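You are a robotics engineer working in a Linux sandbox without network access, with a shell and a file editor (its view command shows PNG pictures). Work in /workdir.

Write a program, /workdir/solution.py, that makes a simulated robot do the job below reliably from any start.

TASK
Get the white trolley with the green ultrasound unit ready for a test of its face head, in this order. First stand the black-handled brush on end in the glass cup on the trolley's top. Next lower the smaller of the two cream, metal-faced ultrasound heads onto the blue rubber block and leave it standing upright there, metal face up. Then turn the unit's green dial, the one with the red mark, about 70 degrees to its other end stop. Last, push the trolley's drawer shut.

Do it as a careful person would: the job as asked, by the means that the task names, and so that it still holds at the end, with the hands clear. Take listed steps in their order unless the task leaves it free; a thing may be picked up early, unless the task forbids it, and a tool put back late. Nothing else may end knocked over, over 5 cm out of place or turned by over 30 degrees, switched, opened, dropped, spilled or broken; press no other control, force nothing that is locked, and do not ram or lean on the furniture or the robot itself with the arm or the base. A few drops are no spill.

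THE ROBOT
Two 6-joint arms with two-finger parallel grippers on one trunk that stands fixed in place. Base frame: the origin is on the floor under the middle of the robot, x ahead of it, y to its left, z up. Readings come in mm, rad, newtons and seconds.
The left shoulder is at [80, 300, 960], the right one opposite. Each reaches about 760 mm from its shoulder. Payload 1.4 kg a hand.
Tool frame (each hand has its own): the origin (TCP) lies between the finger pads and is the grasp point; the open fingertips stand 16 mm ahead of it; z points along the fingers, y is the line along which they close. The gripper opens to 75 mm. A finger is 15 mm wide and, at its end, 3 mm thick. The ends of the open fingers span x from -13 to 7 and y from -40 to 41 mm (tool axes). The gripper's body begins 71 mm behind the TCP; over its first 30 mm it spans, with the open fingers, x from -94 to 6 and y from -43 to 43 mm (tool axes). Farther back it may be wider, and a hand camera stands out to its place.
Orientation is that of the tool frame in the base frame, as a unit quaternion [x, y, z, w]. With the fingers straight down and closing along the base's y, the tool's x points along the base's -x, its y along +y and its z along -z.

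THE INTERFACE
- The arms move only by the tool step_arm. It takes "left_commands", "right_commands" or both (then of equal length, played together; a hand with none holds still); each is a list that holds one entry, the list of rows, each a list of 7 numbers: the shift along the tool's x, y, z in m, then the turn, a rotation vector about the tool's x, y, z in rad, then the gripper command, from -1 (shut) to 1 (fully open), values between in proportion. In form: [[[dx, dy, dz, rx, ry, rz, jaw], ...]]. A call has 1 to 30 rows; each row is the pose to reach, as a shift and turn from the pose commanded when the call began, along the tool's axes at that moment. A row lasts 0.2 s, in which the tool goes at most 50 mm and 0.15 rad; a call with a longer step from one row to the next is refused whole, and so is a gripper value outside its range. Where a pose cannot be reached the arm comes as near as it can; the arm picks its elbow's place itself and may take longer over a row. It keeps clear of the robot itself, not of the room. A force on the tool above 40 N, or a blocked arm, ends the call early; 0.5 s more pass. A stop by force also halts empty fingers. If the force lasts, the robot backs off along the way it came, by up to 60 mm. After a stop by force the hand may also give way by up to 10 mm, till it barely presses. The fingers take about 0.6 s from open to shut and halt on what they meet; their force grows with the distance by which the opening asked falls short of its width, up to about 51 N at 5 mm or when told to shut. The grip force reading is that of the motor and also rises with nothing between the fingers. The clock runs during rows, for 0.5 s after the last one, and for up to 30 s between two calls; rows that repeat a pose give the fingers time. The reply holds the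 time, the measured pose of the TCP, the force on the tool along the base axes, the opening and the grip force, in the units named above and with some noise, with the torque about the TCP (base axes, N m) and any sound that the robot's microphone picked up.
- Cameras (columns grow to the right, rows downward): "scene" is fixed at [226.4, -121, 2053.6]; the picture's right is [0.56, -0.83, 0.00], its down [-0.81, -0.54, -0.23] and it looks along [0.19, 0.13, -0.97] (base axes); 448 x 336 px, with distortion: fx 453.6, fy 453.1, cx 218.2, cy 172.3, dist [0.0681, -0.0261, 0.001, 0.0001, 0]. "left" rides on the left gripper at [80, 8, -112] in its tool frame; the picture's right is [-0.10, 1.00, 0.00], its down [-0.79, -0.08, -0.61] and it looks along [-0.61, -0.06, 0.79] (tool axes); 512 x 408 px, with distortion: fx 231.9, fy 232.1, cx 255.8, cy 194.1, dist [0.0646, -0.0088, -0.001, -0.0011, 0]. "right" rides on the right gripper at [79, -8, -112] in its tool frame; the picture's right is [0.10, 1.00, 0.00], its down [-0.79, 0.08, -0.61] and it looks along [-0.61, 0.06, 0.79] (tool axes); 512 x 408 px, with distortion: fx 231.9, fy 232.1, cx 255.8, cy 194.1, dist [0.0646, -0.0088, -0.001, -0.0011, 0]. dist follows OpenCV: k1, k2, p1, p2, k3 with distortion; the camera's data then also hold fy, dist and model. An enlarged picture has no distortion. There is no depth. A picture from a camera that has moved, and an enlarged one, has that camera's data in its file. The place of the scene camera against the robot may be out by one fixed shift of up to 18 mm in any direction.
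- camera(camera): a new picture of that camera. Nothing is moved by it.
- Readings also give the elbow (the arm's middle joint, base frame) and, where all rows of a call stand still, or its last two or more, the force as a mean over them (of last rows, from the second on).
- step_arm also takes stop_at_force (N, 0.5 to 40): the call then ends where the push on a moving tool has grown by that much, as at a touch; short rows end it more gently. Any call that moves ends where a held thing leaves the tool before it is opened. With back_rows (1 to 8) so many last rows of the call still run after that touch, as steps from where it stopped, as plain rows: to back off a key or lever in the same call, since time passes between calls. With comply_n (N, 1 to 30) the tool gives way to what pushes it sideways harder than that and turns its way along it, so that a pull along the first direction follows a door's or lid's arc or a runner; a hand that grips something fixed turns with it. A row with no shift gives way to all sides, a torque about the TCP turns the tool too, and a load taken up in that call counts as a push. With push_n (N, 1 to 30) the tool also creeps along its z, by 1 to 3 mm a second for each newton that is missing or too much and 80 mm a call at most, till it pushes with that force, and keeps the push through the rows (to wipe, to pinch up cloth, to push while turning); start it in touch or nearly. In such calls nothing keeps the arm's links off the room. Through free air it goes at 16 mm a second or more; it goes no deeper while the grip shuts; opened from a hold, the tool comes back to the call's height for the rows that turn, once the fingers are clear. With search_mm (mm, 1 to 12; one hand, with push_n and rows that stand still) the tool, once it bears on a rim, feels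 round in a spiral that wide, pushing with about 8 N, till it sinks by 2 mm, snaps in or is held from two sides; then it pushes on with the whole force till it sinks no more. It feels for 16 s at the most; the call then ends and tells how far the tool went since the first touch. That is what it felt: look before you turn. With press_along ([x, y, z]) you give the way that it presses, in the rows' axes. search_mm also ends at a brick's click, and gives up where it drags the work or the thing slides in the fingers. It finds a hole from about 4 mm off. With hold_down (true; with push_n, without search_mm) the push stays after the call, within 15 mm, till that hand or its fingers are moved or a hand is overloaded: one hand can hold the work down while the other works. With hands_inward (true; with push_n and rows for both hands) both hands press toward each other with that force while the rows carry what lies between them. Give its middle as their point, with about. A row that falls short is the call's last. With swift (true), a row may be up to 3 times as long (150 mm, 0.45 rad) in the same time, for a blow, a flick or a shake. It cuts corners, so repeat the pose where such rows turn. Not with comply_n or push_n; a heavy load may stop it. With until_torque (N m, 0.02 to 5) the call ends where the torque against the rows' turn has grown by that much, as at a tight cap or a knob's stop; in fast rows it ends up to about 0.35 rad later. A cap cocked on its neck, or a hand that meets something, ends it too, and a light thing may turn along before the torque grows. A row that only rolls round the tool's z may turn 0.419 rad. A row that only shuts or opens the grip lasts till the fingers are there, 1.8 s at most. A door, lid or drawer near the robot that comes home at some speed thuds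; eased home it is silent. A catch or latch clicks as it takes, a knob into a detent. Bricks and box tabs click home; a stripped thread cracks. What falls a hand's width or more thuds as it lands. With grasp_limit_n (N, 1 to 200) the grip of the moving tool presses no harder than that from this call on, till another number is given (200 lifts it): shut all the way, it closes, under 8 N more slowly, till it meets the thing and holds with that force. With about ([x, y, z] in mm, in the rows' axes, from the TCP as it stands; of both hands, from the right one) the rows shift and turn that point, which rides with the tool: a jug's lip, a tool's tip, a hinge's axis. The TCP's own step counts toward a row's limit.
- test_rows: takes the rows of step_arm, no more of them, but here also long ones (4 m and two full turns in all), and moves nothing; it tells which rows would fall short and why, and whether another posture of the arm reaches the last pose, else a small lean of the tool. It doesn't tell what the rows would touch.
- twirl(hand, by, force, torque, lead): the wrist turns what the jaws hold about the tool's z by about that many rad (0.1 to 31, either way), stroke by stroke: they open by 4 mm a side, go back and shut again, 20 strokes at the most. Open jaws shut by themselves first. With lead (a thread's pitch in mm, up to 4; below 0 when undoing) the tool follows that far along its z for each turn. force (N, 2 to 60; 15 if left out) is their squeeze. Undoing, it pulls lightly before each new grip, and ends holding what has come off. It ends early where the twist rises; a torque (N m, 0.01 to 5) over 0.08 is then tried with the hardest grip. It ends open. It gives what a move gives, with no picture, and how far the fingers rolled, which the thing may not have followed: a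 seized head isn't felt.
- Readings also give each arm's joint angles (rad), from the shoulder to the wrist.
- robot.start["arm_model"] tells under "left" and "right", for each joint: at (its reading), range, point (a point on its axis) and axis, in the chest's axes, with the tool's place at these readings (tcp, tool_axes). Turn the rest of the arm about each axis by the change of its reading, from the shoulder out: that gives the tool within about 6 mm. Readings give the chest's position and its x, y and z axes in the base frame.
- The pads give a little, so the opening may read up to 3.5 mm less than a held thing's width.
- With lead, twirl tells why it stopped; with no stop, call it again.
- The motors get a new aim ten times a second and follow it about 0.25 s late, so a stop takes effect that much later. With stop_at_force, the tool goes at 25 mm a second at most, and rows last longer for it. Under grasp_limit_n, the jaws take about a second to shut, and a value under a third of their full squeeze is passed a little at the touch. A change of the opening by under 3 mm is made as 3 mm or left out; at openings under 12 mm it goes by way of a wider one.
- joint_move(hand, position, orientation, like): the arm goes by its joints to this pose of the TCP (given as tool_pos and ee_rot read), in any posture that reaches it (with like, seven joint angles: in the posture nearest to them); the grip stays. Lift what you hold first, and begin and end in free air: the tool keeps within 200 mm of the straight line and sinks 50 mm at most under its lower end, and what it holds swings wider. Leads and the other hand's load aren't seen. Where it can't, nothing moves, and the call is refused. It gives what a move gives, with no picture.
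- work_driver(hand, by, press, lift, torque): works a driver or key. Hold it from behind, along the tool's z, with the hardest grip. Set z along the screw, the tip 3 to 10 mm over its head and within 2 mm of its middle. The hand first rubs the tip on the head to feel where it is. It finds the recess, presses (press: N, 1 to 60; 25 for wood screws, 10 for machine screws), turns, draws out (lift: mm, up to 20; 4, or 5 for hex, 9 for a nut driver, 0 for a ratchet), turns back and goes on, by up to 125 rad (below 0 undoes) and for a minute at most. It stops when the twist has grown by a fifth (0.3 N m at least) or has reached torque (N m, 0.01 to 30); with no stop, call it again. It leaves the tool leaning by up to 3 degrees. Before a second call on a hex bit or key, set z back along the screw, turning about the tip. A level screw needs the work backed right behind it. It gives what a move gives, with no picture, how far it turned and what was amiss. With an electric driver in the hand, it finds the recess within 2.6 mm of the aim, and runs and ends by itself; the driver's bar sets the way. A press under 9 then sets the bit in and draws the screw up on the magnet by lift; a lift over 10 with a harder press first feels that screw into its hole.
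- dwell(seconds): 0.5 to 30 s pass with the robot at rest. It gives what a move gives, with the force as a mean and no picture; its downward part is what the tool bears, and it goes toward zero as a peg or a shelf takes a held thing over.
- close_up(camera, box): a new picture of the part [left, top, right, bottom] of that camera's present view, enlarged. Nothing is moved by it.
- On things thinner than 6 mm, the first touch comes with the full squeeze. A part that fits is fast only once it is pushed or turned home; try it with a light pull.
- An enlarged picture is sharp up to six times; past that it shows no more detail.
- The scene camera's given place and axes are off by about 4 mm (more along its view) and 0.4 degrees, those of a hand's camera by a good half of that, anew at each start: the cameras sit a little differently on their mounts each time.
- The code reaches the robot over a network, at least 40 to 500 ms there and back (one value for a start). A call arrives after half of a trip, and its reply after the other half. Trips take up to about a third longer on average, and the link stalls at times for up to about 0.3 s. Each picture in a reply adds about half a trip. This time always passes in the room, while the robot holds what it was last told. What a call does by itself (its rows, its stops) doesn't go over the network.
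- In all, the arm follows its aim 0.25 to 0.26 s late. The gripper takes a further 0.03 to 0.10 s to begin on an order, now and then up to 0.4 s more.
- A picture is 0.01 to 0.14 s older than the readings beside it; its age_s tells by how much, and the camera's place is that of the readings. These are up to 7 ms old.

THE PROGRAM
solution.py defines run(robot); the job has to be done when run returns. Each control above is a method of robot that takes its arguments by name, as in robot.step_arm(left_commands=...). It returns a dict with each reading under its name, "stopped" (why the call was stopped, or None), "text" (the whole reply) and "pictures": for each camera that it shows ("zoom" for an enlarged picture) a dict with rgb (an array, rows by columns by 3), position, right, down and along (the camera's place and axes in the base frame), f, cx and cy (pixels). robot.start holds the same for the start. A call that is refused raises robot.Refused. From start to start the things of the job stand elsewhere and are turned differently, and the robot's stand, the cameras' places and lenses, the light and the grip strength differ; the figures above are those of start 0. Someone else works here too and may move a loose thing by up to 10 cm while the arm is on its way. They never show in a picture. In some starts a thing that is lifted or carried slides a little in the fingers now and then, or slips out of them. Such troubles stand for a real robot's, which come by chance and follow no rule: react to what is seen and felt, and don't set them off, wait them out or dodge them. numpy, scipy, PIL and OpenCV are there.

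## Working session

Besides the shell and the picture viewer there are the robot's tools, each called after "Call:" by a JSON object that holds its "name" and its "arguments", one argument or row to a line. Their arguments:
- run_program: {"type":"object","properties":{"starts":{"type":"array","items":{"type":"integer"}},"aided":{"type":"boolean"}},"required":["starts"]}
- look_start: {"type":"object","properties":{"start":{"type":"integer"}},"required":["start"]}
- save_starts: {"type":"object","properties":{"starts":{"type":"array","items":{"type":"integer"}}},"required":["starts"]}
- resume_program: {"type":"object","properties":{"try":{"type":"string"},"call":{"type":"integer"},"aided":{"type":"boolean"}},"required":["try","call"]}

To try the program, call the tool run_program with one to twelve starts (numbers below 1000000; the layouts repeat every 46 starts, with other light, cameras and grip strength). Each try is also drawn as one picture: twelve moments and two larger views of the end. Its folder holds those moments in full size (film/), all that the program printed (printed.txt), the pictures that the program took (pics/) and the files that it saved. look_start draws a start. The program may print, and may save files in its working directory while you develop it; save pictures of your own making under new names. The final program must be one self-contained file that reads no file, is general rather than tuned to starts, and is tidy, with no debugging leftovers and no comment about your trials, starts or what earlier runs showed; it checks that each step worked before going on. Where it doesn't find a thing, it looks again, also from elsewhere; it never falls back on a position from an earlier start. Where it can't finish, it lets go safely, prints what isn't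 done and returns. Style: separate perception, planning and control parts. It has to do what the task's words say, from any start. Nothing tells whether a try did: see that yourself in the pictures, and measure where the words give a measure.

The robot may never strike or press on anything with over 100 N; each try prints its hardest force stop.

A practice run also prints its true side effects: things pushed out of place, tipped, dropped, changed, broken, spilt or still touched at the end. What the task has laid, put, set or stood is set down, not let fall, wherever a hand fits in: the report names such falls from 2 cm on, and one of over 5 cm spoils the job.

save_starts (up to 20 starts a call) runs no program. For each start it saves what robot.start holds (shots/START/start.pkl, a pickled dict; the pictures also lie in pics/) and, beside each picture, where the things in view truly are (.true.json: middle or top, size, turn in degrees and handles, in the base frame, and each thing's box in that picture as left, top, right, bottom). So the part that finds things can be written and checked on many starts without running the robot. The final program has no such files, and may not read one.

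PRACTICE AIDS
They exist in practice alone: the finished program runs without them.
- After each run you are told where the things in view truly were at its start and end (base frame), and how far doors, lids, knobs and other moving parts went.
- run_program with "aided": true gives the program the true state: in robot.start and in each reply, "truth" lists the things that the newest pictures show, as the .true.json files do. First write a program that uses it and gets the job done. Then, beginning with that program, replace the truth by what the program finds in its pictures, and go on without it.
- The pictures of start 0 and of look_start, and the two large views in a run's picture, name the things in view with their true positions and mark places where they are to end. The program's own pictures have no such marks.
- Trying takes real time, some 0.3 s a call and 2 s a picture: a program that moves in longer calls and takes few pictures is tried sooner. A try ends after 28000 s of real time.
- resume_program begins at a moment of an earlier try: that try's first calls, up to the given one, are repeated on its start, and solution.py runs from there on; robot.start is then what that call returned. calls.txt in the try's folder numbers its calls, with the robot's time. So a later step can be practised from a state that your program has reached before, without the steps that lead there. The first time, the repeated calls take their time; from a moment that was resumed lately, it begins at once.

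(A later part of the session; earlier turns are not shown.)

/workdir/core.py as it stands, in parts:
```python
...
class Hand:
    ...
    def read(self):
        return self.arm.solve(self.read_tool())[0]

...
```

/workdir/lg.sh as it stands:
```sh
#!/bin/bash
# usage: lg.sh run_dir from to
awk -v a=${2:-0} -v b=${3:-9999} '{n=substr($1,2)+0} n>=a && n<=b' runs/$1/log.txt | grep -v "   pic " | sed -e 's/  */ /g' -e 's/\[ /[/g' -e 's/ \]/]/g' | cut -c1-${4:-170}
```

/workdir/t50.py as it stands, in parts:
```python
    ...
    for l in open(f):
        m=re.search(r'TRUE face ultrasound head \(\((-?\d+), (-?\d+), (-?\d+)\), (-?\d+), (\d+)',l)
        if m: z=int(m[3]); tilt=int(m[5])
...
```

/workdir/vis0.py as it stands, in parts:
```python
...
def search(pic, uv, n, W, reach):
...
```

```bash
cd /workdir && ./lg.sh 025_start161 140 232 170 | grep -v "align\|plan_view\|settle" | cut -c1-150 | sed -e 's/ultrasound //' | head -120
```

```text
[140] line right at [-177.5 -64.6 677.2] miss [0. 1. 0.5] [0.1 0.1 0.2] w52.1 F[-2. -2.5 2.2] 4.4s
[141] TRUE face head ((-171, -61, 668), -85, 85)
[141] grip (0, 35) right at [-177.1 -63.2 676.2] w32.8 F[-2. -1.7 1.8] 2.5s
[142] TRUE face head ((-167, -74, 872), -85, 86)
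[142] line right at [-171.8 -76.7 880.6] miss [0.7 -3. -3.8] [-1.1 -0.1 0.] w32.8 F[4.5 5.5 -1.9] 6.9s
[143] TRUE face head ((-280, 30, 937), 11, 43)
[144] TRUE face head ((-232, 95, 882), 15, 9)
[144] travel right at [-229.1 82.1 878.9] miss [0.4 -6.1 -15.7] [-3. -0.3 0.2] w30.6 F[-0.4 0.3 1.] dq [0. 0.6 0.2 -2.3 -0.3 0.] 17.8s
[145] TRUE face head ((-228, 86, 873), 15, 13)
[145] line right at [-226.6 71.8 874.2] miss [2.1 -6.8 -20.4] [-3.2 -0.6 -0.3] w30.6 F[2.8 3.8 -3.3] 2.6s
[146] find_held Match(v[-0.8, 0.96, 9.37, 0.19] z807 s[79 63 46] f[73 59 65] e1313) 
[147] TRUE face head ((-226, 64, 878), 14, 2)
[148] TRUE face head ((-228, 68, 887), 14, 1)
[149] TRUE face head ((-228, 70, 895), 14, 1)
[149] line right at [-225. 55.5 892.8] miss [-0.4 0.3 -0.3] [-0. -0.1 0.2] w30.4 F[-1.1 0. -4.4] 11.6s
[150] TRUE face head ((-230, 93, 898), 14, 2)
[151] TRUE face head ((-230, 94, 896), 14, 1)
[151] line right at [-228.2 79.3 893.8] miss [-0.4 0.6 0.7] [-0.2 -0.1 -0.] w30.4 F[-2.8 -2.1 0.7] 4.5s
[152] travel left at [-428.4 115.5 990.7] miss [0.6 1.3 -2.] [-0.5 0.2 0.2] w0.0 F[1.9 0. 0.8] dq [-0.1 0.5 -0. 0.5 -0.1 0.5] 5.3s
[155] find_held Match(v[0.04, -0.24, -0.25, -0.01] z829 s[97 99 118] f[91 96 69] e3080) 
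[155] find_block Match(v[-226.71, 96.49, 0.01] z765 s[54] f[84] e654) 
[155] review_head off 1.1 lean 0.7 3.8s
[156] TRUE face head ((-231, 97, 870), 14, 2)
[156] line right at [-228.2 82.9 867.7] miss [-0. 3.7 7.7] [1.2 0.4 -0.] w30.4 F[-3.1 -3. 2.9] 5.3s
[158] find_held Match(v[-0.21, -0.03, -0.37, 0.0] z803 s[97 99 121] f[88 98 68] e2773) 
[158] find_block Match(v[-399.77, 391.69, 1.19] z765 s[99] f[99] e1606) 
[158] review_head off 336.9 lean 1.7 2.5s
[159] travel left at [-516.6 160.5 1044.7] miss [-0.3 -1.6 1.1] [0.3 0.2 -0.1] w0.0 F[0.1 -0.5 -1.4] dq [0.3 0.5 -0.2 0.1 0.3 -0.1] 6.9s
[160] TRUE face head ((-271, -1, 908), -3, 59)
[161] TRUE face head ((-173, -73, 864), -87, 97)
[161] travel right at [-170.4 -77.5 879.7] miss [2.2 -3.8 -4.7] [-1. -0.7 -0.1] w30.4 F[-3.4 -1.5 -3.] dq [0.1 0.2 -0.3 0.5 0.8 -0.3] 19.5s
[162] TRUE face head ((-178, -55, 678), -87, 96)
[163] TRUE face head ((-179, -54, 677), -87, 95)
[164] TRUE face head ((-178, -55, 677), -86, 95)
[165] TRUE face head ((-179, -54, 678), -87, 96)
[165] line right at [-176.9 -60.4 692.3] miss [0.7 5.2 3.6] [0.9 0.3 0.1] w30.4 F[-1.2 -0.4 5.9] 14.1s
[166] TRUE face head ((-179, -43, 672), -86, 90)
[166] line right at [-177.4 -50.7 686.5] miss [0.1 14.9 13.9] [2.9 0.4 0.2] w30.6 F[-1.3 -2.4 8.7] 5.4s
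[167] TRUE face head ((-182, -49, 668), -88, 85)
[167] grip (52.0,) right at [-178.3 -59.1 675.] w51.7 F[1.3 -0.4 3.2] 2.6s
[168] TRUE face head ((-185, -70, 668), -95, 85)
[168] TRUE white trolley drawer 154.2
[168] PRINT Setback: the head, as it was held, could not go onto the block
[169] grip (28.0,) left at [-517.3 161.1 1044.7] w27.9 F[-0.7 0. -1.7] 
[171] travel left at [-516.3 162.3 1044.1] miss [0.1 0.2 0.5] [0.3 -0.3 0.1] w27.9 F[4.9 0.1 3.5] dq [0.1 0.3 0.1 0.2 0.2 -0.] 
[172] travel right at [73.4 -435.4 1046.5] miss [-1.9 -0.5 0.9] [-0.1 -0. -0.1] w51.5 F[2.6 0.4 1.2] dq [-0.1 0.4 -0.1 0.3 0.1 -0.2] 4.6s
[177] find_fallen_head Match(v[-175.12, -72.94, -0.14] z665 s[98 99 117] f[99 81 60] e2081) 5.9s
[177] plan_head Move(c2.0 left Plan(c1.0 clr19 p[-190. -71.9 676.5] z[1.2 17.3 -98.5]) Plan(c1.1 clr10 p[-374.8 314.7 873.1] z[-30.7 94.8 -8.7])) 
[178] grip (52.0,) left at [-516. 162.1 1044.] w51.9 F[2.3 0.9 2.6] 7.3s
[179] travel left at [-187.2 -75.1 887.2] miss [3.2 1.1 1.4] [0.1 -0.6 0.] w51.9 F[-3.2 3.2 -0.1] dq [-0.1 0. 0.5 0.2 0.2 -0.1] 5.9s
[180] find_fallen_head Match(v[-176.41, -71.17, 6.13] z665 s[92 99 89] f[99 78 59] e2069) 
[181] line left at [-191.2 -70.7 718.3] miss [0.2 0.1 -0.2] [0.1 0. 0.] w51.9 F[1.9 -2.6 1.4] 5.2s
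[182] find_fallen_head Match(v[-94.32, -100.05, 2.64] z665 s[74 99 87] f[80 42 49] e1050) 
[184] find_fallen_head Match(v[-173.2, -66.77, 6.03] z665 s[56 78 69] f[95 75 55] e630) 3.4s
[184] PRINT Setback: the head has been moved
[187] find_fallen_head Match(v[-177.11, -70.58, 6.14] z665 s[80 99 71] f[87 75 65] e3051) 5.1s
[187] plan_head Move(c2.1 left Plan(c1.0 clr18 p[-192. -69.5 676.5] z[1.3 17.3 -98.5]) Plan(c1.1 clr10 p[-374.8 314.7 873.1] z[-30.7 94.8 -8.7])) 
[188] grip (52.0,) left at [-191.4 -71. 718.1] w51.9 F[-0.2 -0.3 1.7] 6.9s
[189] travel left at [-193. -74.2 882.5] miss [-0.7 -0.4 -3.2] [0.1 0.7 0.2] w51.9 F[0.7 1.2 -1.5] dq [0. -0.8 0.4 0.4 0. 0.2] 2.3s
[190] find_fallen_head Match(v[-177.08, -71.29, 6.14] z665 s[91 99 88] f[99 77 60] e2087) 
[191] line left at [-192.7 -72.3 719.5] miss [-0.7 -1.3 1.] [-0.3 0.1 -0.] w51.9 F[-2.3 1.4 2.4] 5.6s
[192] find_fallen_head Match(v[-96.04, -97.64, 2.7] z665 s[89 99 95] f[75 46 47] e1063) 
[194] find_fallen_head Match(v[-173.29, -66.85, 6.04] z665 s[57 82 70] f[93 75 56] e650) 3.5s
[195] line left at [-186.4 -63.2 677.9] miss [1.6 1.1 1.4] [0.2 -0.3 0.1] w51.9 F[-1.8 0.8 1.5] 5.4s
[196] TRUE face head ((-181, -62, 668), -102, 85)
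[196] grip (0, 35) left at [-185. -63. 677.9] w31.7 F[0.1 0.2 1.5] 3.3s
[197] TRUE face head ((-187, -69, 869), -102, 87)
[197] line left at [-190.9 -68.8 879.] miss [-2.1 -0.3 -6.7] [-0.2 0.9 -0.1] w31.7 F[1.1 0.3 -3.3] 6.9s
[198] TRUE face head ((-291, 153, 935), -27, 43)
[199] TRUE face head ((-393, 387, 933), 22, 5)
[200] TRUE face head ((-404, 391, 884), 21, 2)
[200] travel left at [-400.8 380.7 881.9] miss [-2.7 -5. -11.6] [-1.9 1.6 -0.2] w31.7 F[-1.5 -0.9 0.7] dq [-0.1 0.6 0.8 -1. 0. 0.1] 23.7s
[201] TRUE face head ((-408, 385, 885), 21, 3)
[201] line left at [-404.3 375. 882.5] miss [-1.7 -3.5 -11.] [-2.1 1.5 -0.4] w31.7 F[2.6 -0.7 -4.] 2.7s
[202] find_held Match(v[-0.31, 0.38, 6.66, 0.0] z816 s[80 64 49] f[63 54 57] e997) 
[203] TRUE face head ((-412, 380, 885), 21, 3)
[204] TRUE face head ((-412, 382, 895), 21, 1)
[204] line left at [-407.6 371.9 892.3] miss [-1.6 -0.7 -1.2] [-0.2 0.2 0.3] w31.7 F[-0.5 -0.1 -4.1] 5.7s
[205] TRUE face head ((-401, 397, 897), 21, 4)
[205] line left at [-397.3 386.2 894.] miss [0.6 0.4 0.5] [-0. -0.4 -0.3] w30.8 F[-3.8 -1.1 0.4] 3.6s
[207] find_held Match(v[-0.01, 0.0, 0.01, -0.0] z828 s[3 0 7] f[99 0 21] e-7) 
[207] find_held Match(v[-1.19, 1.16, 8.19, 0.02] z829 s[80 62 48] f[70 61 58] e1181) 
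[207] find_block Match(v[-232.66, 89.05, 0.01] z765 s[73] f[96] e572) 
[207] review_head off 352.6 lean 1.4 4.1s
[208] TRUE face head ((-272, 113, 987), -21, 48)
[209] TRUE face head ((-231, -69, 910), -103, 89)
[210] TRUE face head ((-187, -69, 873), -103, 89)
[210] travel left at [-189.6 -69.7 883.6] miss [-0.8 -1.2 -2.1] [-0.5 0.4 0.1] w30.8 F[-3.8 3.6 -0.6] dq [0. 0.3 0.1 -0.1 0.5 -0.] 27.6s
[211] TRUE face head ((-185, -63, 676), -103, 89)
[211] line left at [-188.5 -64.2 686.9] miss [-0.5 0.1 -1.7] [-0.2 0.4 0.1] w30.8 F[-2.3 3. 1.] 6.4s
[212] TRUE face head ((-175, -63, 669), -103, 87)
[212] line left at [-179.5 -64.1 679.6] miss [8.5 0.2 7.1] [0. -1.5 -0.2] w30.8 F[-1.5 1.1 3.4] 3.7s
[213] TRUE face head ((-174, -58, 668), -103, 85)
[213] grip (52.0,) left at [-183.5 -63.6 674.7] w51.7 F[-1.2 1.8 1.6] 2.6s
[214] PRINT Setback: the head, as it was held, could not go onto the block
[217] find_fallen_head Match(v[-166.22, -60.19, -0.21] z665 s[93 99 106] f[95 80 61] e3314) 5.8s
[217] plan_head Move(c1.9 right Plan(c1.9 clr9 p[-180. -58.5 676.9] z[-14.7 20.2 -96.8]) Plan(c0.0 clr25 p[-238.6 10.3 887.1] z[7.3 96.3 -25.9])) 
[218] travel left at [-519.4 162.5 1042.3] miss [-2.4 0.2 -1.5] [-0.2 0.6 0.1] w51.7 F[1.9 0.3 0.6] dq [0.2 -0.2 0.2 0. 0.4 0.2] 16.0s
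[219] grip (52.0,) right at [72.9 -435.4 1047.1] w51.5 F[0.5 -0.1 -0.5] 
[220] travel right at [-176.5 -62.4 886.8] miss [-0.2 1.1 1.1] [0.3 -0.3 0.3] w51.5 F[-3.3 -3.5 -0.5] dq [0.1 -0. 0.2 0.1 -0.2 -0.2] 5.7s
[221] find_fallen_head Match(v[-165.32, -65.59, 6.08] z665 s[98 60 89] f[99 80 56] e1731) 
[222] line right at [-180.4 -64.7 721.] miss [-2.1 0.1 2.] [0.3 0.3 0.2] w51.5 F[0.9 0.1 2.4] 6.2s
[223] find_fallen_head Match(v[-165.87, -58.88, 6.07] z665 s[99 99 99] f[84 72 67] e3312) 2.0s
[224] line right at [-180.3 -56.1 677.9] miss [-0.7 1. 1.] [0.1 0.1 0.3] w51.5 F[-2.8 -3.1 4.4] 5.8s
[225] TRUE face head ((-173, -54, 668), -103, 85)
[225] grip (0, 35) right at [-179.1 -54.8 677.7] w32.8 F[-1.3 -1. 1.5] 3.1s
[226] REPLY stopped in row 10 (right hand): the held thing left the tool; the commanded pose is now the measured one thud []
[226] TRUE face head ((-180, -33, 668), 114, 85)
[226] PRINT Setback: the right arm was stopped: stopped in row 10 (right hand): the held thing left the tool; the commanded pose is now the measured o
[227] grip (28.0,) right at [-179.3 -60.7 766.7] w27.9 F[0. -0.1 -0.5] 
[230] find_head Match(v[-249.86, 238.31] z765 s[75 99 108] f[66 67 54] e822) 
[230] find_fallen_head Match(v[-189.65, 326.78, 4.39] z780 s[99 99 127] f[68 0 65] e721) 3.3s
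[232] travel right at [-124.7 -142.2 1009.9] miss [1.1 1.4 -0.2] [0.2 -0.3 0.] w27.9 F[1.9 2. 1.3] dq [0. -0.3 -0.1 0.4 -0.1 -0.2] 7.3s
```

```bash
cd /workdir && n=$(grep "REPLY stopped" runs/025_start163/log.txt | head -1 | sed 's/\].*//;s/\[//'); ./lg.sh 025_start163 $((n-8)) $((n+10)) 230 | grep -v "align\|plan_view\|settle"; cat runs/025_start163/printed.txt
```

```text
[98] find_drawer Match(v[102.96] z708 s[99 99] f[44 98] e80) 
[99] travel right at [19.3 -200.5 796.6] miss [-0.2 -2.2 -0.6] [0.1 0.1 -0.1] w44.2 F[2.9 0.1 -5.] dq [0.4 -0. 0.3 -0.2 -0.3 0.2] 3.5s
[102] find_drawer Match(v[102.5] z708 s[99 99] f[94 99] e1056) 
[102] plan_drawer Plan(c1.8 clr20 p[-51.9 -33.4 713.] z[43.3 75. -50.]) 
[102] plan_drawer Plan(c0.5 clr25 p[49. -36.3 709.1] z[-25. 93.3 -25.9]) 
[103] grip (0,) right at [18.1 -202.4 795.4] w0.0 F[0.1 -0.4 -1.3] 3.1s
[104] travel right at [50.8 -176.8 709.1] miss [1.8 2. -0.] [0.2 -0.5 -0.2] w0.0 F[-0.5 0.3 2.9] dq [-0.2 0.3 0.3 0.9 -0.4 -0.4] 3.2s
[105] REPLY stopped in row 17 (right hand): the force on the tool passed its limit at 40 N (the readings are from after the stop); the commanded pose is now the measured one click []
[105] TRUE white trolley drawer -0.0
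[105] PRINT Setback: the right arm was stopped: stopped in row 17 (right hand): the force on the tool passed its limit at 40 N (the readings are from after the stop); the commanded pose is now the measured one
[106] grip (28.0,) right at [40. -43.2 711.3] w27.8 F[-2.9 -1.2 2.1] 2.5s
[110] find_drawer Match(v[1.79] z708 s[99 99] f[94 99] e1013) 
[110] plan_drawer Plan(c1.0 clr26 p[-52.7 -34.8 709.1] z[48.3 83.7 -25.9]) 
[110] plan_drawer Plan(c0.5 clr25 p[49. -36.3 709.1] z[-25. 93.3 -25.9]) 
[111] grip (0,) right at [53. -90.9 722.3] w0.0 F[-0.7 0.1 -1.4] 2.5s
[113] travel right at [49.8 -77.4 710.3] miss [0.8 0.7 1.1] [0. 0.2 0.1] w0.0 F[-0.8 -0.7 2.7] dq [-0.1 -0.2 0.2 -0.5 -0.2 0.1] 2.3s
[114] line right at [50.7 -38.3 711.] miss [1.7 -8. 1.9] [0.1 1.2 0.1] w0.0 F[-10.1 -6.1 9.2] 3.1s
[115] line right at [50.4 -37.7 710.4] miss [1.4 -17.4 1.3] [-0.5 2.8 0.5] w0.0 F[-14.4 -11.4 11.7] 3.7s
Setback: the right arm was stopped: stopped in row 17 (right hand): the force on the tool passed its limit at 40 N (the readings are from after the stop); the commanded pose is now the measured one
The job is done.
calls 131 pics 63 429s
```

```bash
cd /workdir && ./lg.sh 025_start161 252 315 200 | grep -v "align\|plan_view\|settle" | sed -e 's/ultrasound //' | grep -v "^\[2[7-9].\] find\|TRUE face" | head -60
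```

```text
[252] find_fallen_head Match(v[-172.78, -77.89, -0.05] z665 s[99 99 92] f[90 64 68] e3087) 
[253] line right at [-185.8 -76. 678.7] miss [0.8 1.2 1.7] [0.3 -0.1 -0.2] w52.6 F[-2.1 -2.8 2.6] 4.6s
[254] grip (0, 35) right at [-185.1 -75.4 678.4] w32.8 F[-3.5 -2.1 3.2] 3.7s
[255] line right at [-182.4 -79.8 879.8] miss [-0.4 -2.4 -6.4] [-1.2 -0.1 0.2] w32.6 F[0.4 -0.5 -3.3] 7.1s
[257] travel right at [-231.7 76.1 881.] miss [0.9 -6.3 -13.8] [-2.7 -0.3 0.1] w32.6 F[0. 0.6 0.3] dq [0. 0.3 0.5 -1.9 -0.2 -0.2] 18.6s
[258] line right at [-229.2 66.2 874.6] miss [2.2 -6.7 -20.1] [-3.3 -0.6 -0.] w32.6 F[2.8 3.4 -4.9] 2.6s
[259] find_held Match(v[-2.91, -0.03, 3.94, 0.07] z810 s[81 62 48] f[58 5 67] e691) 
[262] line right at [-228.7 62.2 896.2] miss [-0.4 -0.1 1.6] [0.2 0. -0.] w32.6 F[0. 0.5 -5.] 7.5s
[264] line right at [-233.6 82.5 896.3] miss [-1. 0. 1.6] [0.1 0.3 0.3] w32.6 F[-2.3 -2.5 -1.7] 4.4s
[265] travel left at [-425.3 11.4 1047.3] miss [1.1 1.9 -0.2] [0.1 -0. -0.1] w51.7 F[0.4 0.5 2.9] dq [0. -0.4 0. 0.5 -0. -0.1] 4.6s
[268] find_held Match(v[-0.56, 0.38, 3.87, 0.04] z829 s[77 99 106] f[78 73 69] e1945) 
[268] find_block Match(v[-230.03, 93.15, 0.02] z765 s[58] f[92] e1051) 
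[268] review_head off 5.1 lean 2.0 4.3s
[269] line right at [-234.3 83. 866.7] miss [-0.6 0.6 4.7] [0.5 0.2 -0.1] w32.6 F[-1. -1.7 1.6] 6.0s
[271] review_head off 5.9 lean 1.8 2.7s
[272] grip (52.0,) right at [-235. 85. 870.4] w51.5 F[-0.5 -0.5 1.8] 3.7s
[279] travel left at [-516.4 164.8 1042.3] miss [0.3 2.5 -1.5] [-0.4 0.3 0.3] w51.7 F[-2.1 -1.4 -2.6] dq [0.1 0.9 0.5 0. 0.1 -0.2] 3.4s
[280] travel right at [199.6 -101.3 962.9] miss [1.9 0.6 2.3] [-0.2 -0.1 -0.2] w51.5 F[-6.6 2.1 -1.6] dq [0. 0.4 1.2 0.8 -0.3 -0.1] 5.8s
[285] plan_dial None 
[285] plan_dial Plan(c0.2 clr6 p[169.3 -8.5 852.3] z[-0. 100. 0.]) 
[286] grip (44.0,) right at [199.6 -101.2 963.8] w45.5 F[-5.8 2. -1.1] 
[287] travel right at [169.3 -23.2 853.4] miss [-1.4 0.3 1.2] [-0. -0. 0.2] w45.5 F[0.5 -0.6 1.8] dq [0.1 -0.3 0.2 -0.1 0.1 0.] 6.2s
[289] line right at [169.8 14.3 849.6] miss [-0.9 -0.2 -2.6] [-0.4 0.3 -0.3] w45.5 F[1.4 -0.7 -1.9] 3.3s
[291] line right at [171.2 36.8 852.4] miss [0.6 0.3 0.2] [0. -0.2 -0.1] w45.5 F[-3.7 -1.1 1.9] 2.4s
[292] TRUE unit head dial 0.1
[292] grip (0, 25) right at [171.5 36.7 851.] w24.4 F[-4. -1.6 2.5] 2.6s
[293] REPLY None click []
[293] TRUE unit head dial 70.0
[293] line right at [170. 36.9 851.9] miss [0.7 0.4 -0.4] [0.2 -1.6 -0.1] w24.2 F[-5.7 -0.5 1.5] 9.4s
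[294] grip (44.0,) right at [169.8 36.9 852.6] w44.2 F[-4.2 0.3 2.2] 
[295] line right at [166.8 -9.5 843.9] miss [-2.6 -1. -8.4] [-0.8 0.9 0.1] w44.2 F[2.6 1.1 -2.6] 2.4s
[301] find_drawer Match(v[198.85] z708 s[99 99] f[47 99] e104) 
[302] travel right at [31.2 -274.5 852.2] miss [0.7 -0.4 -2.5] [-0.2 0.2 0.1] w44.2 F[3.6 1.1 -2.2] dq [0.1 -0.7 -0.1 -0.1 0. 0.3] 4.5s
[305] find_drawer Match(v[200.24] z708 s[99 99] f[91 99] e794) 
[305] plan_drawer None 
[305] plan_drawer Plan(c0.5 clr25 p[49. -36.3 709.1] z[-25. 93.3 -25.9]) 
[306] grip (0,) right at [30.3 -274.6 852.1] w0.0 F[2.7 0. -0.4] 3.0s
[307] travel right at [53. -275.9 708.7] miss [4. 0.7 -0.4] [0.1 -1. 0.1] w0.0 F[0.1 1.4 2.2] dq [0. 0. 0.6 -0.3 -0.2 0.8] 4.5s
[308] TRUE white trolley drawer 64.7
[309] REPLY stopped in row 8 (right hand): the force on the tool passed its limit at 40 N (the readings are from after the stop); the commanded pose is now the measured one click []
[309] TRUE white trolley drawer -0.0
[309] PRINT Setback: the right arm was stopped: stopped in row 8 (right hand): the force on the tool passed its limit at 40 N (the readings are from after the stop); the commanded pose is now the meas
[310] grip (28.0,) right at [43.3 -43. 708.] w27.7 F[-3.5 -1.8 1.5] 2.1s
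[314] find_drawer Match(v[2.62] z708 s[99 99] f[94 99] e1055) 
[314] plan_drawer Plan(c0.7 clr36 p[-94. -36.3 709.1] z[25. 93.3 -25.9]) 
[314] plan_drawer Plan(c0.5 clr25 p[49. -36.3 709.1] z[-25. 93.3 -25.9]) 
[315] grip (0,) right at [57.1 -91.4 718.7] w0.0 F[1.2 0.2 -2.1] 2.3s
```

```bash
cd /workdir && cat > t51.py <<'EOF'
import re, glob, numpy as np
for f in sorted(glob.glob('runs/02[2-5]*/log.txt')):
    L=open(f).read().splitlines()
    idx=[i for i,l in enumerate(L) if ' plan_drawer ' in l]
    if not idx: continue
    out=[]
    for l in L[idx[0]:]:
        if 'find_drawer' in l and out: break
        m=re.search(r'line (\w+) at \[(.*?)\] miss \[(.*?)\].*F\[(.*?)\]',l)
        if m: out.append('%s y%.0f m%.0f F%.0f'%(m[1][0],float(m[2].split()[1]),float(m[3].split()[1]),np.linalg.norm(np.array(m[4].split(),float))))
        if 'REPLY' in l: out.append(('STOP ' if 'stopped' in l else '')+('click' if 'click' in l else '')+('thud' if 'thud' in l else ''))
        m=re.search(r'TRUE white trolley drawer (.*)',l)
        if m: out.append('d'+m[1])
    print(f[5:-8],' | '.join(out[:-1]))
EOF
python t51.py
```

```text
022_start103 click | d-0.0 | r y-36 m-6 F9
023_start138 click | d-0.0 | r y-37 m-7 F13
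023_start139 click | d-0.0 | r y-41 m-11 F14
023_start140 click | d-0.0 | r y-38 m-8 F13
023_start141 click | d-0.0 | r y-38 m-7 F12
023_start142 click | d-0.0 | r y-37 m-6 F14
023_start143 click | d-0.0 | r y-38 m-8 F12
023_start144 click | d-0.0 | r y-38 m-8 F14
023_start145 click | d-0.0 | r y-37 m-7 F12
023_start148 click | d-0.0 | r y-35 m-4 F12
023_start150 click | d-0.0 | r y-39 m-9 F15
023_start152 click | d-0.0 | r y-37 m-7 F11
024_start111 click | d-0.0 | r y-34 m-3 F13
024_start139 click | d-0.0 | r y-40 m-10 F14
024_start153 click | d-0.0 | l y-37 m-10 F6
024_start154 click | d-0.0 | l y-36 m-9 F6
024_start157 click | d-0.0 | r y-37 m-6 F16
024_start162 click | d-0.0 | r y-38 m-8 F15
025_start147 click | d-0.0 | r y-38 m-8 F13
025_start149 click | d-0.0 | r y-37 m-6 F8
025_start155 click | d-0.0 | r y-38 m-8 F12
025_start160 click | d-0.0 | r y-38 m-7 F14
025_start161 d64.7 | STOP click
025_start163 STOP click
025_start164 click | d-0.0 | r y-38 m-8 F10
025_start165 click | d-0.0 | r y-39 m-8 F11
025_start167 click | d-0.0 | r y-38 m-7 F13
025_start168 click | d-0.0 | r y-38 m-8 F13
025_start170 click | d-0.0 | r y-38 m-8 F16
025_start171 click | d-0.0 | r y-38 m-8 F16
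```

```bash
cd /workdir && cat replay.py; cat t42.py; ls -la runs/02[345]*/rec.pkl | awk '{print $5, $9}'; df -h /workdir | tail -1
```

```text
"""Replays a recorded run through core.py's perception: yields (call index, camera name, Picture, camera pose)."""
import pickle, sys
from core import *
from tools import montage
class Fake:
    def __init__(s,start): s.start=start
def replay(path, upto=10**9):
    rec=pickle.load(open(path+'/rec.pkl','rb')); readings=dict(rec[0][2]); robot=Fake(rec[0][2])
    hands={s:Hand(robot,s,readings) for s in('left','right')}; S={}
    def screens():
        b=[post(*p[:2],p[2]-h/2,p[2]+h/2,0,r)[:6] for p,r,h in S.get('t',{}).values()]
        return np.reshape(b,(-1,6))
    def note(rep):
        for t in rep.get('truth') or []:
            if t['name']=='white trolley drawer' and 'F' not in S:
                v=-unit(t['axis']); S['F']=pose(np.stack([[v[1],-v[0],0],v,UP],1),np.r_[np.array(t['centre'][:2])+v[:2]*(t['now']-100),0])
        for t in rep.get('truth') or []:
            z={'face ultrasound head':(20,138),'test block':(42,36),'stick cup':(26,90)}.get(t['name'])
            if z and 'F' in S: S.setdefault('t',{})[t['name']]=(carry(inverse(S['F']),[t['centre']])[0],*z)
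    note(rec[0][2]); eyes=Eyes(robot,hands,screens,np.random.default_rng(0)); eyes.hands=hands
    last={}; 
    for k,(n,kw,rep) in enumerate(rec[1:upto+1],1):
        note(rep)
        if n!='close_up':
            before={s:h.read() for s,h in hands.items()}; readings.update(rep)
            for s,h in hands.items():
                if s+'_commands' in kw or kw.get('hand')==s: h.way=np.clip(h.way+(h.read()-before[s])/(0.1*DEG),-1,1); h.moves+=1
            continue
        name=kw['camera']; p=Picture(rep['pictures']['zoom']); p.rgb=rep['pictures']['zoom']['rgb']
        if eyes.calibration is None:
            f=[]
            for t in guess_trolley(p):
                eyes.use(t); p.cover[:]=1e4; f.append((eyes.fit('scene',p)[1],eyes.calibration.trolley()))
            eyes.use(max(f,key=lambda e:e[0])[1]); continue
        mv=0 if name=='scene' else hands[name].moves
        if last.get(name,[None])[0]!=mv: cam=eyes.fit(name,p)[0]; last[name]=(mv,cam); v=View(p,cam,eyes.white.get(name)); eyes.white[name]=v.white
        else: cam=last[name][1]; eyes.mask(name,p,cam); v=View(p,cam,eyes.white[name])
        yield k,name,v,eyes
def edges_on(v):
    p=v.picture; im=p.rgb.copy(); e=Edges(p,p.pose); off,clear,shown=e.offsets(3)
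    for px,o,c,s in zip(e.pixels,off,clear,shown):
        if s: cv2.circle(im,px.round().astype(int).tolist(),1,(0,255,0) if c>.1 and abs(o)<1.2 else (255,0,0),-1)
    return im
def shape_on(im,v,shape,T,col=(255,0,255)):
    for name,pts,nor,a in shape:
        px,d=v.picture.project(carry(T,pts[::3]))
        for q in px[(d>20)&(np.abs(px).max(1)<3000)].round().astype(int):
            if 0<=q[0]<im.shape[1] and 0<=q[1]<im.shape[0]: im[q[1],q[0]]=col
    return im
if __name__=='__main__':
    want=list(map(int,sys.argv[2:])); ims=[]
    for k,name,v,eyes in replay(sys.argv[1],max(want)):
        if k in want: ims.append(edges_on(v))
    montage(ims,min(len(ims),3),'/workdir/view.png')
import sys
from replay import *
np.set_printoptions(precision=2,suppress=True,linewidth=220)
want=list(map(int,sys.argv[2:]))
for k,name,v,eyes in replay('runs/'+sys.argv[1],max(want)):
    if k in want:
        m=find_lying_brush([v.behind(eyes.screens())],eyes.rng); h=eyes.hands[name]
        print(k,name,m.values,m.shown,m.fit,'handle end',m.pose[:3,3],'tool',h.tool()[:3,3],'sd',np.sqrt(np.diag(eyes.calibration.predict(name,*eyes.state(name))[1]))*([1/DEG]*3+[1]*3))
36176817 runs/023_start138/rec.pkl
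37719543 runs/023_start140/rec.pkl
39442584 runs/023_start141/rec.pkl
38427052 runs/023_start142/rec.pkl
34274746 runs/023_start143/rec.pkl
36704355 runs/023_start144/rec.pkl
34272319 runs/023_start145/rec.pkl
37964920 runs/023_start148/rec.pkl
35346123 runs/023_start150/rec.pkl
35515218 runs/023_start157/rec.pkl
36282886 runs/024_start111/rec.pkl
40800713 runs/024_start139/rec.pkl
36237937 runs/024_start153/rec.pkl
41009028 runs/024_start154/rec.pkl
42751115 runs/024_start157/rec.pkl
34521539 runs/024_start162/rec.pkl
37704687 runs/025_start147/rec.pkl
47176515 runs/025_start149/rec.pkl
37704949 runs/025_start155/rec.pkl
47141771 runs/025_start160/rec.pkl
93340651 runs/025_start161/rec.pkl
38817992 runs/025_start163/rec.pkl
40506794 runs/025_start164/rec.pkl
50025811 runs/025_start165/rec.pkl
37698341 runs/025_start167/rec.pkl
48931470 runs/025_start168/rec.pkl
37072159 runs/025_start170/rec.pkl
40249469 runs/025_start171/rec.pkl
/dev/vda        252G  3.9G   78G   5% /
```

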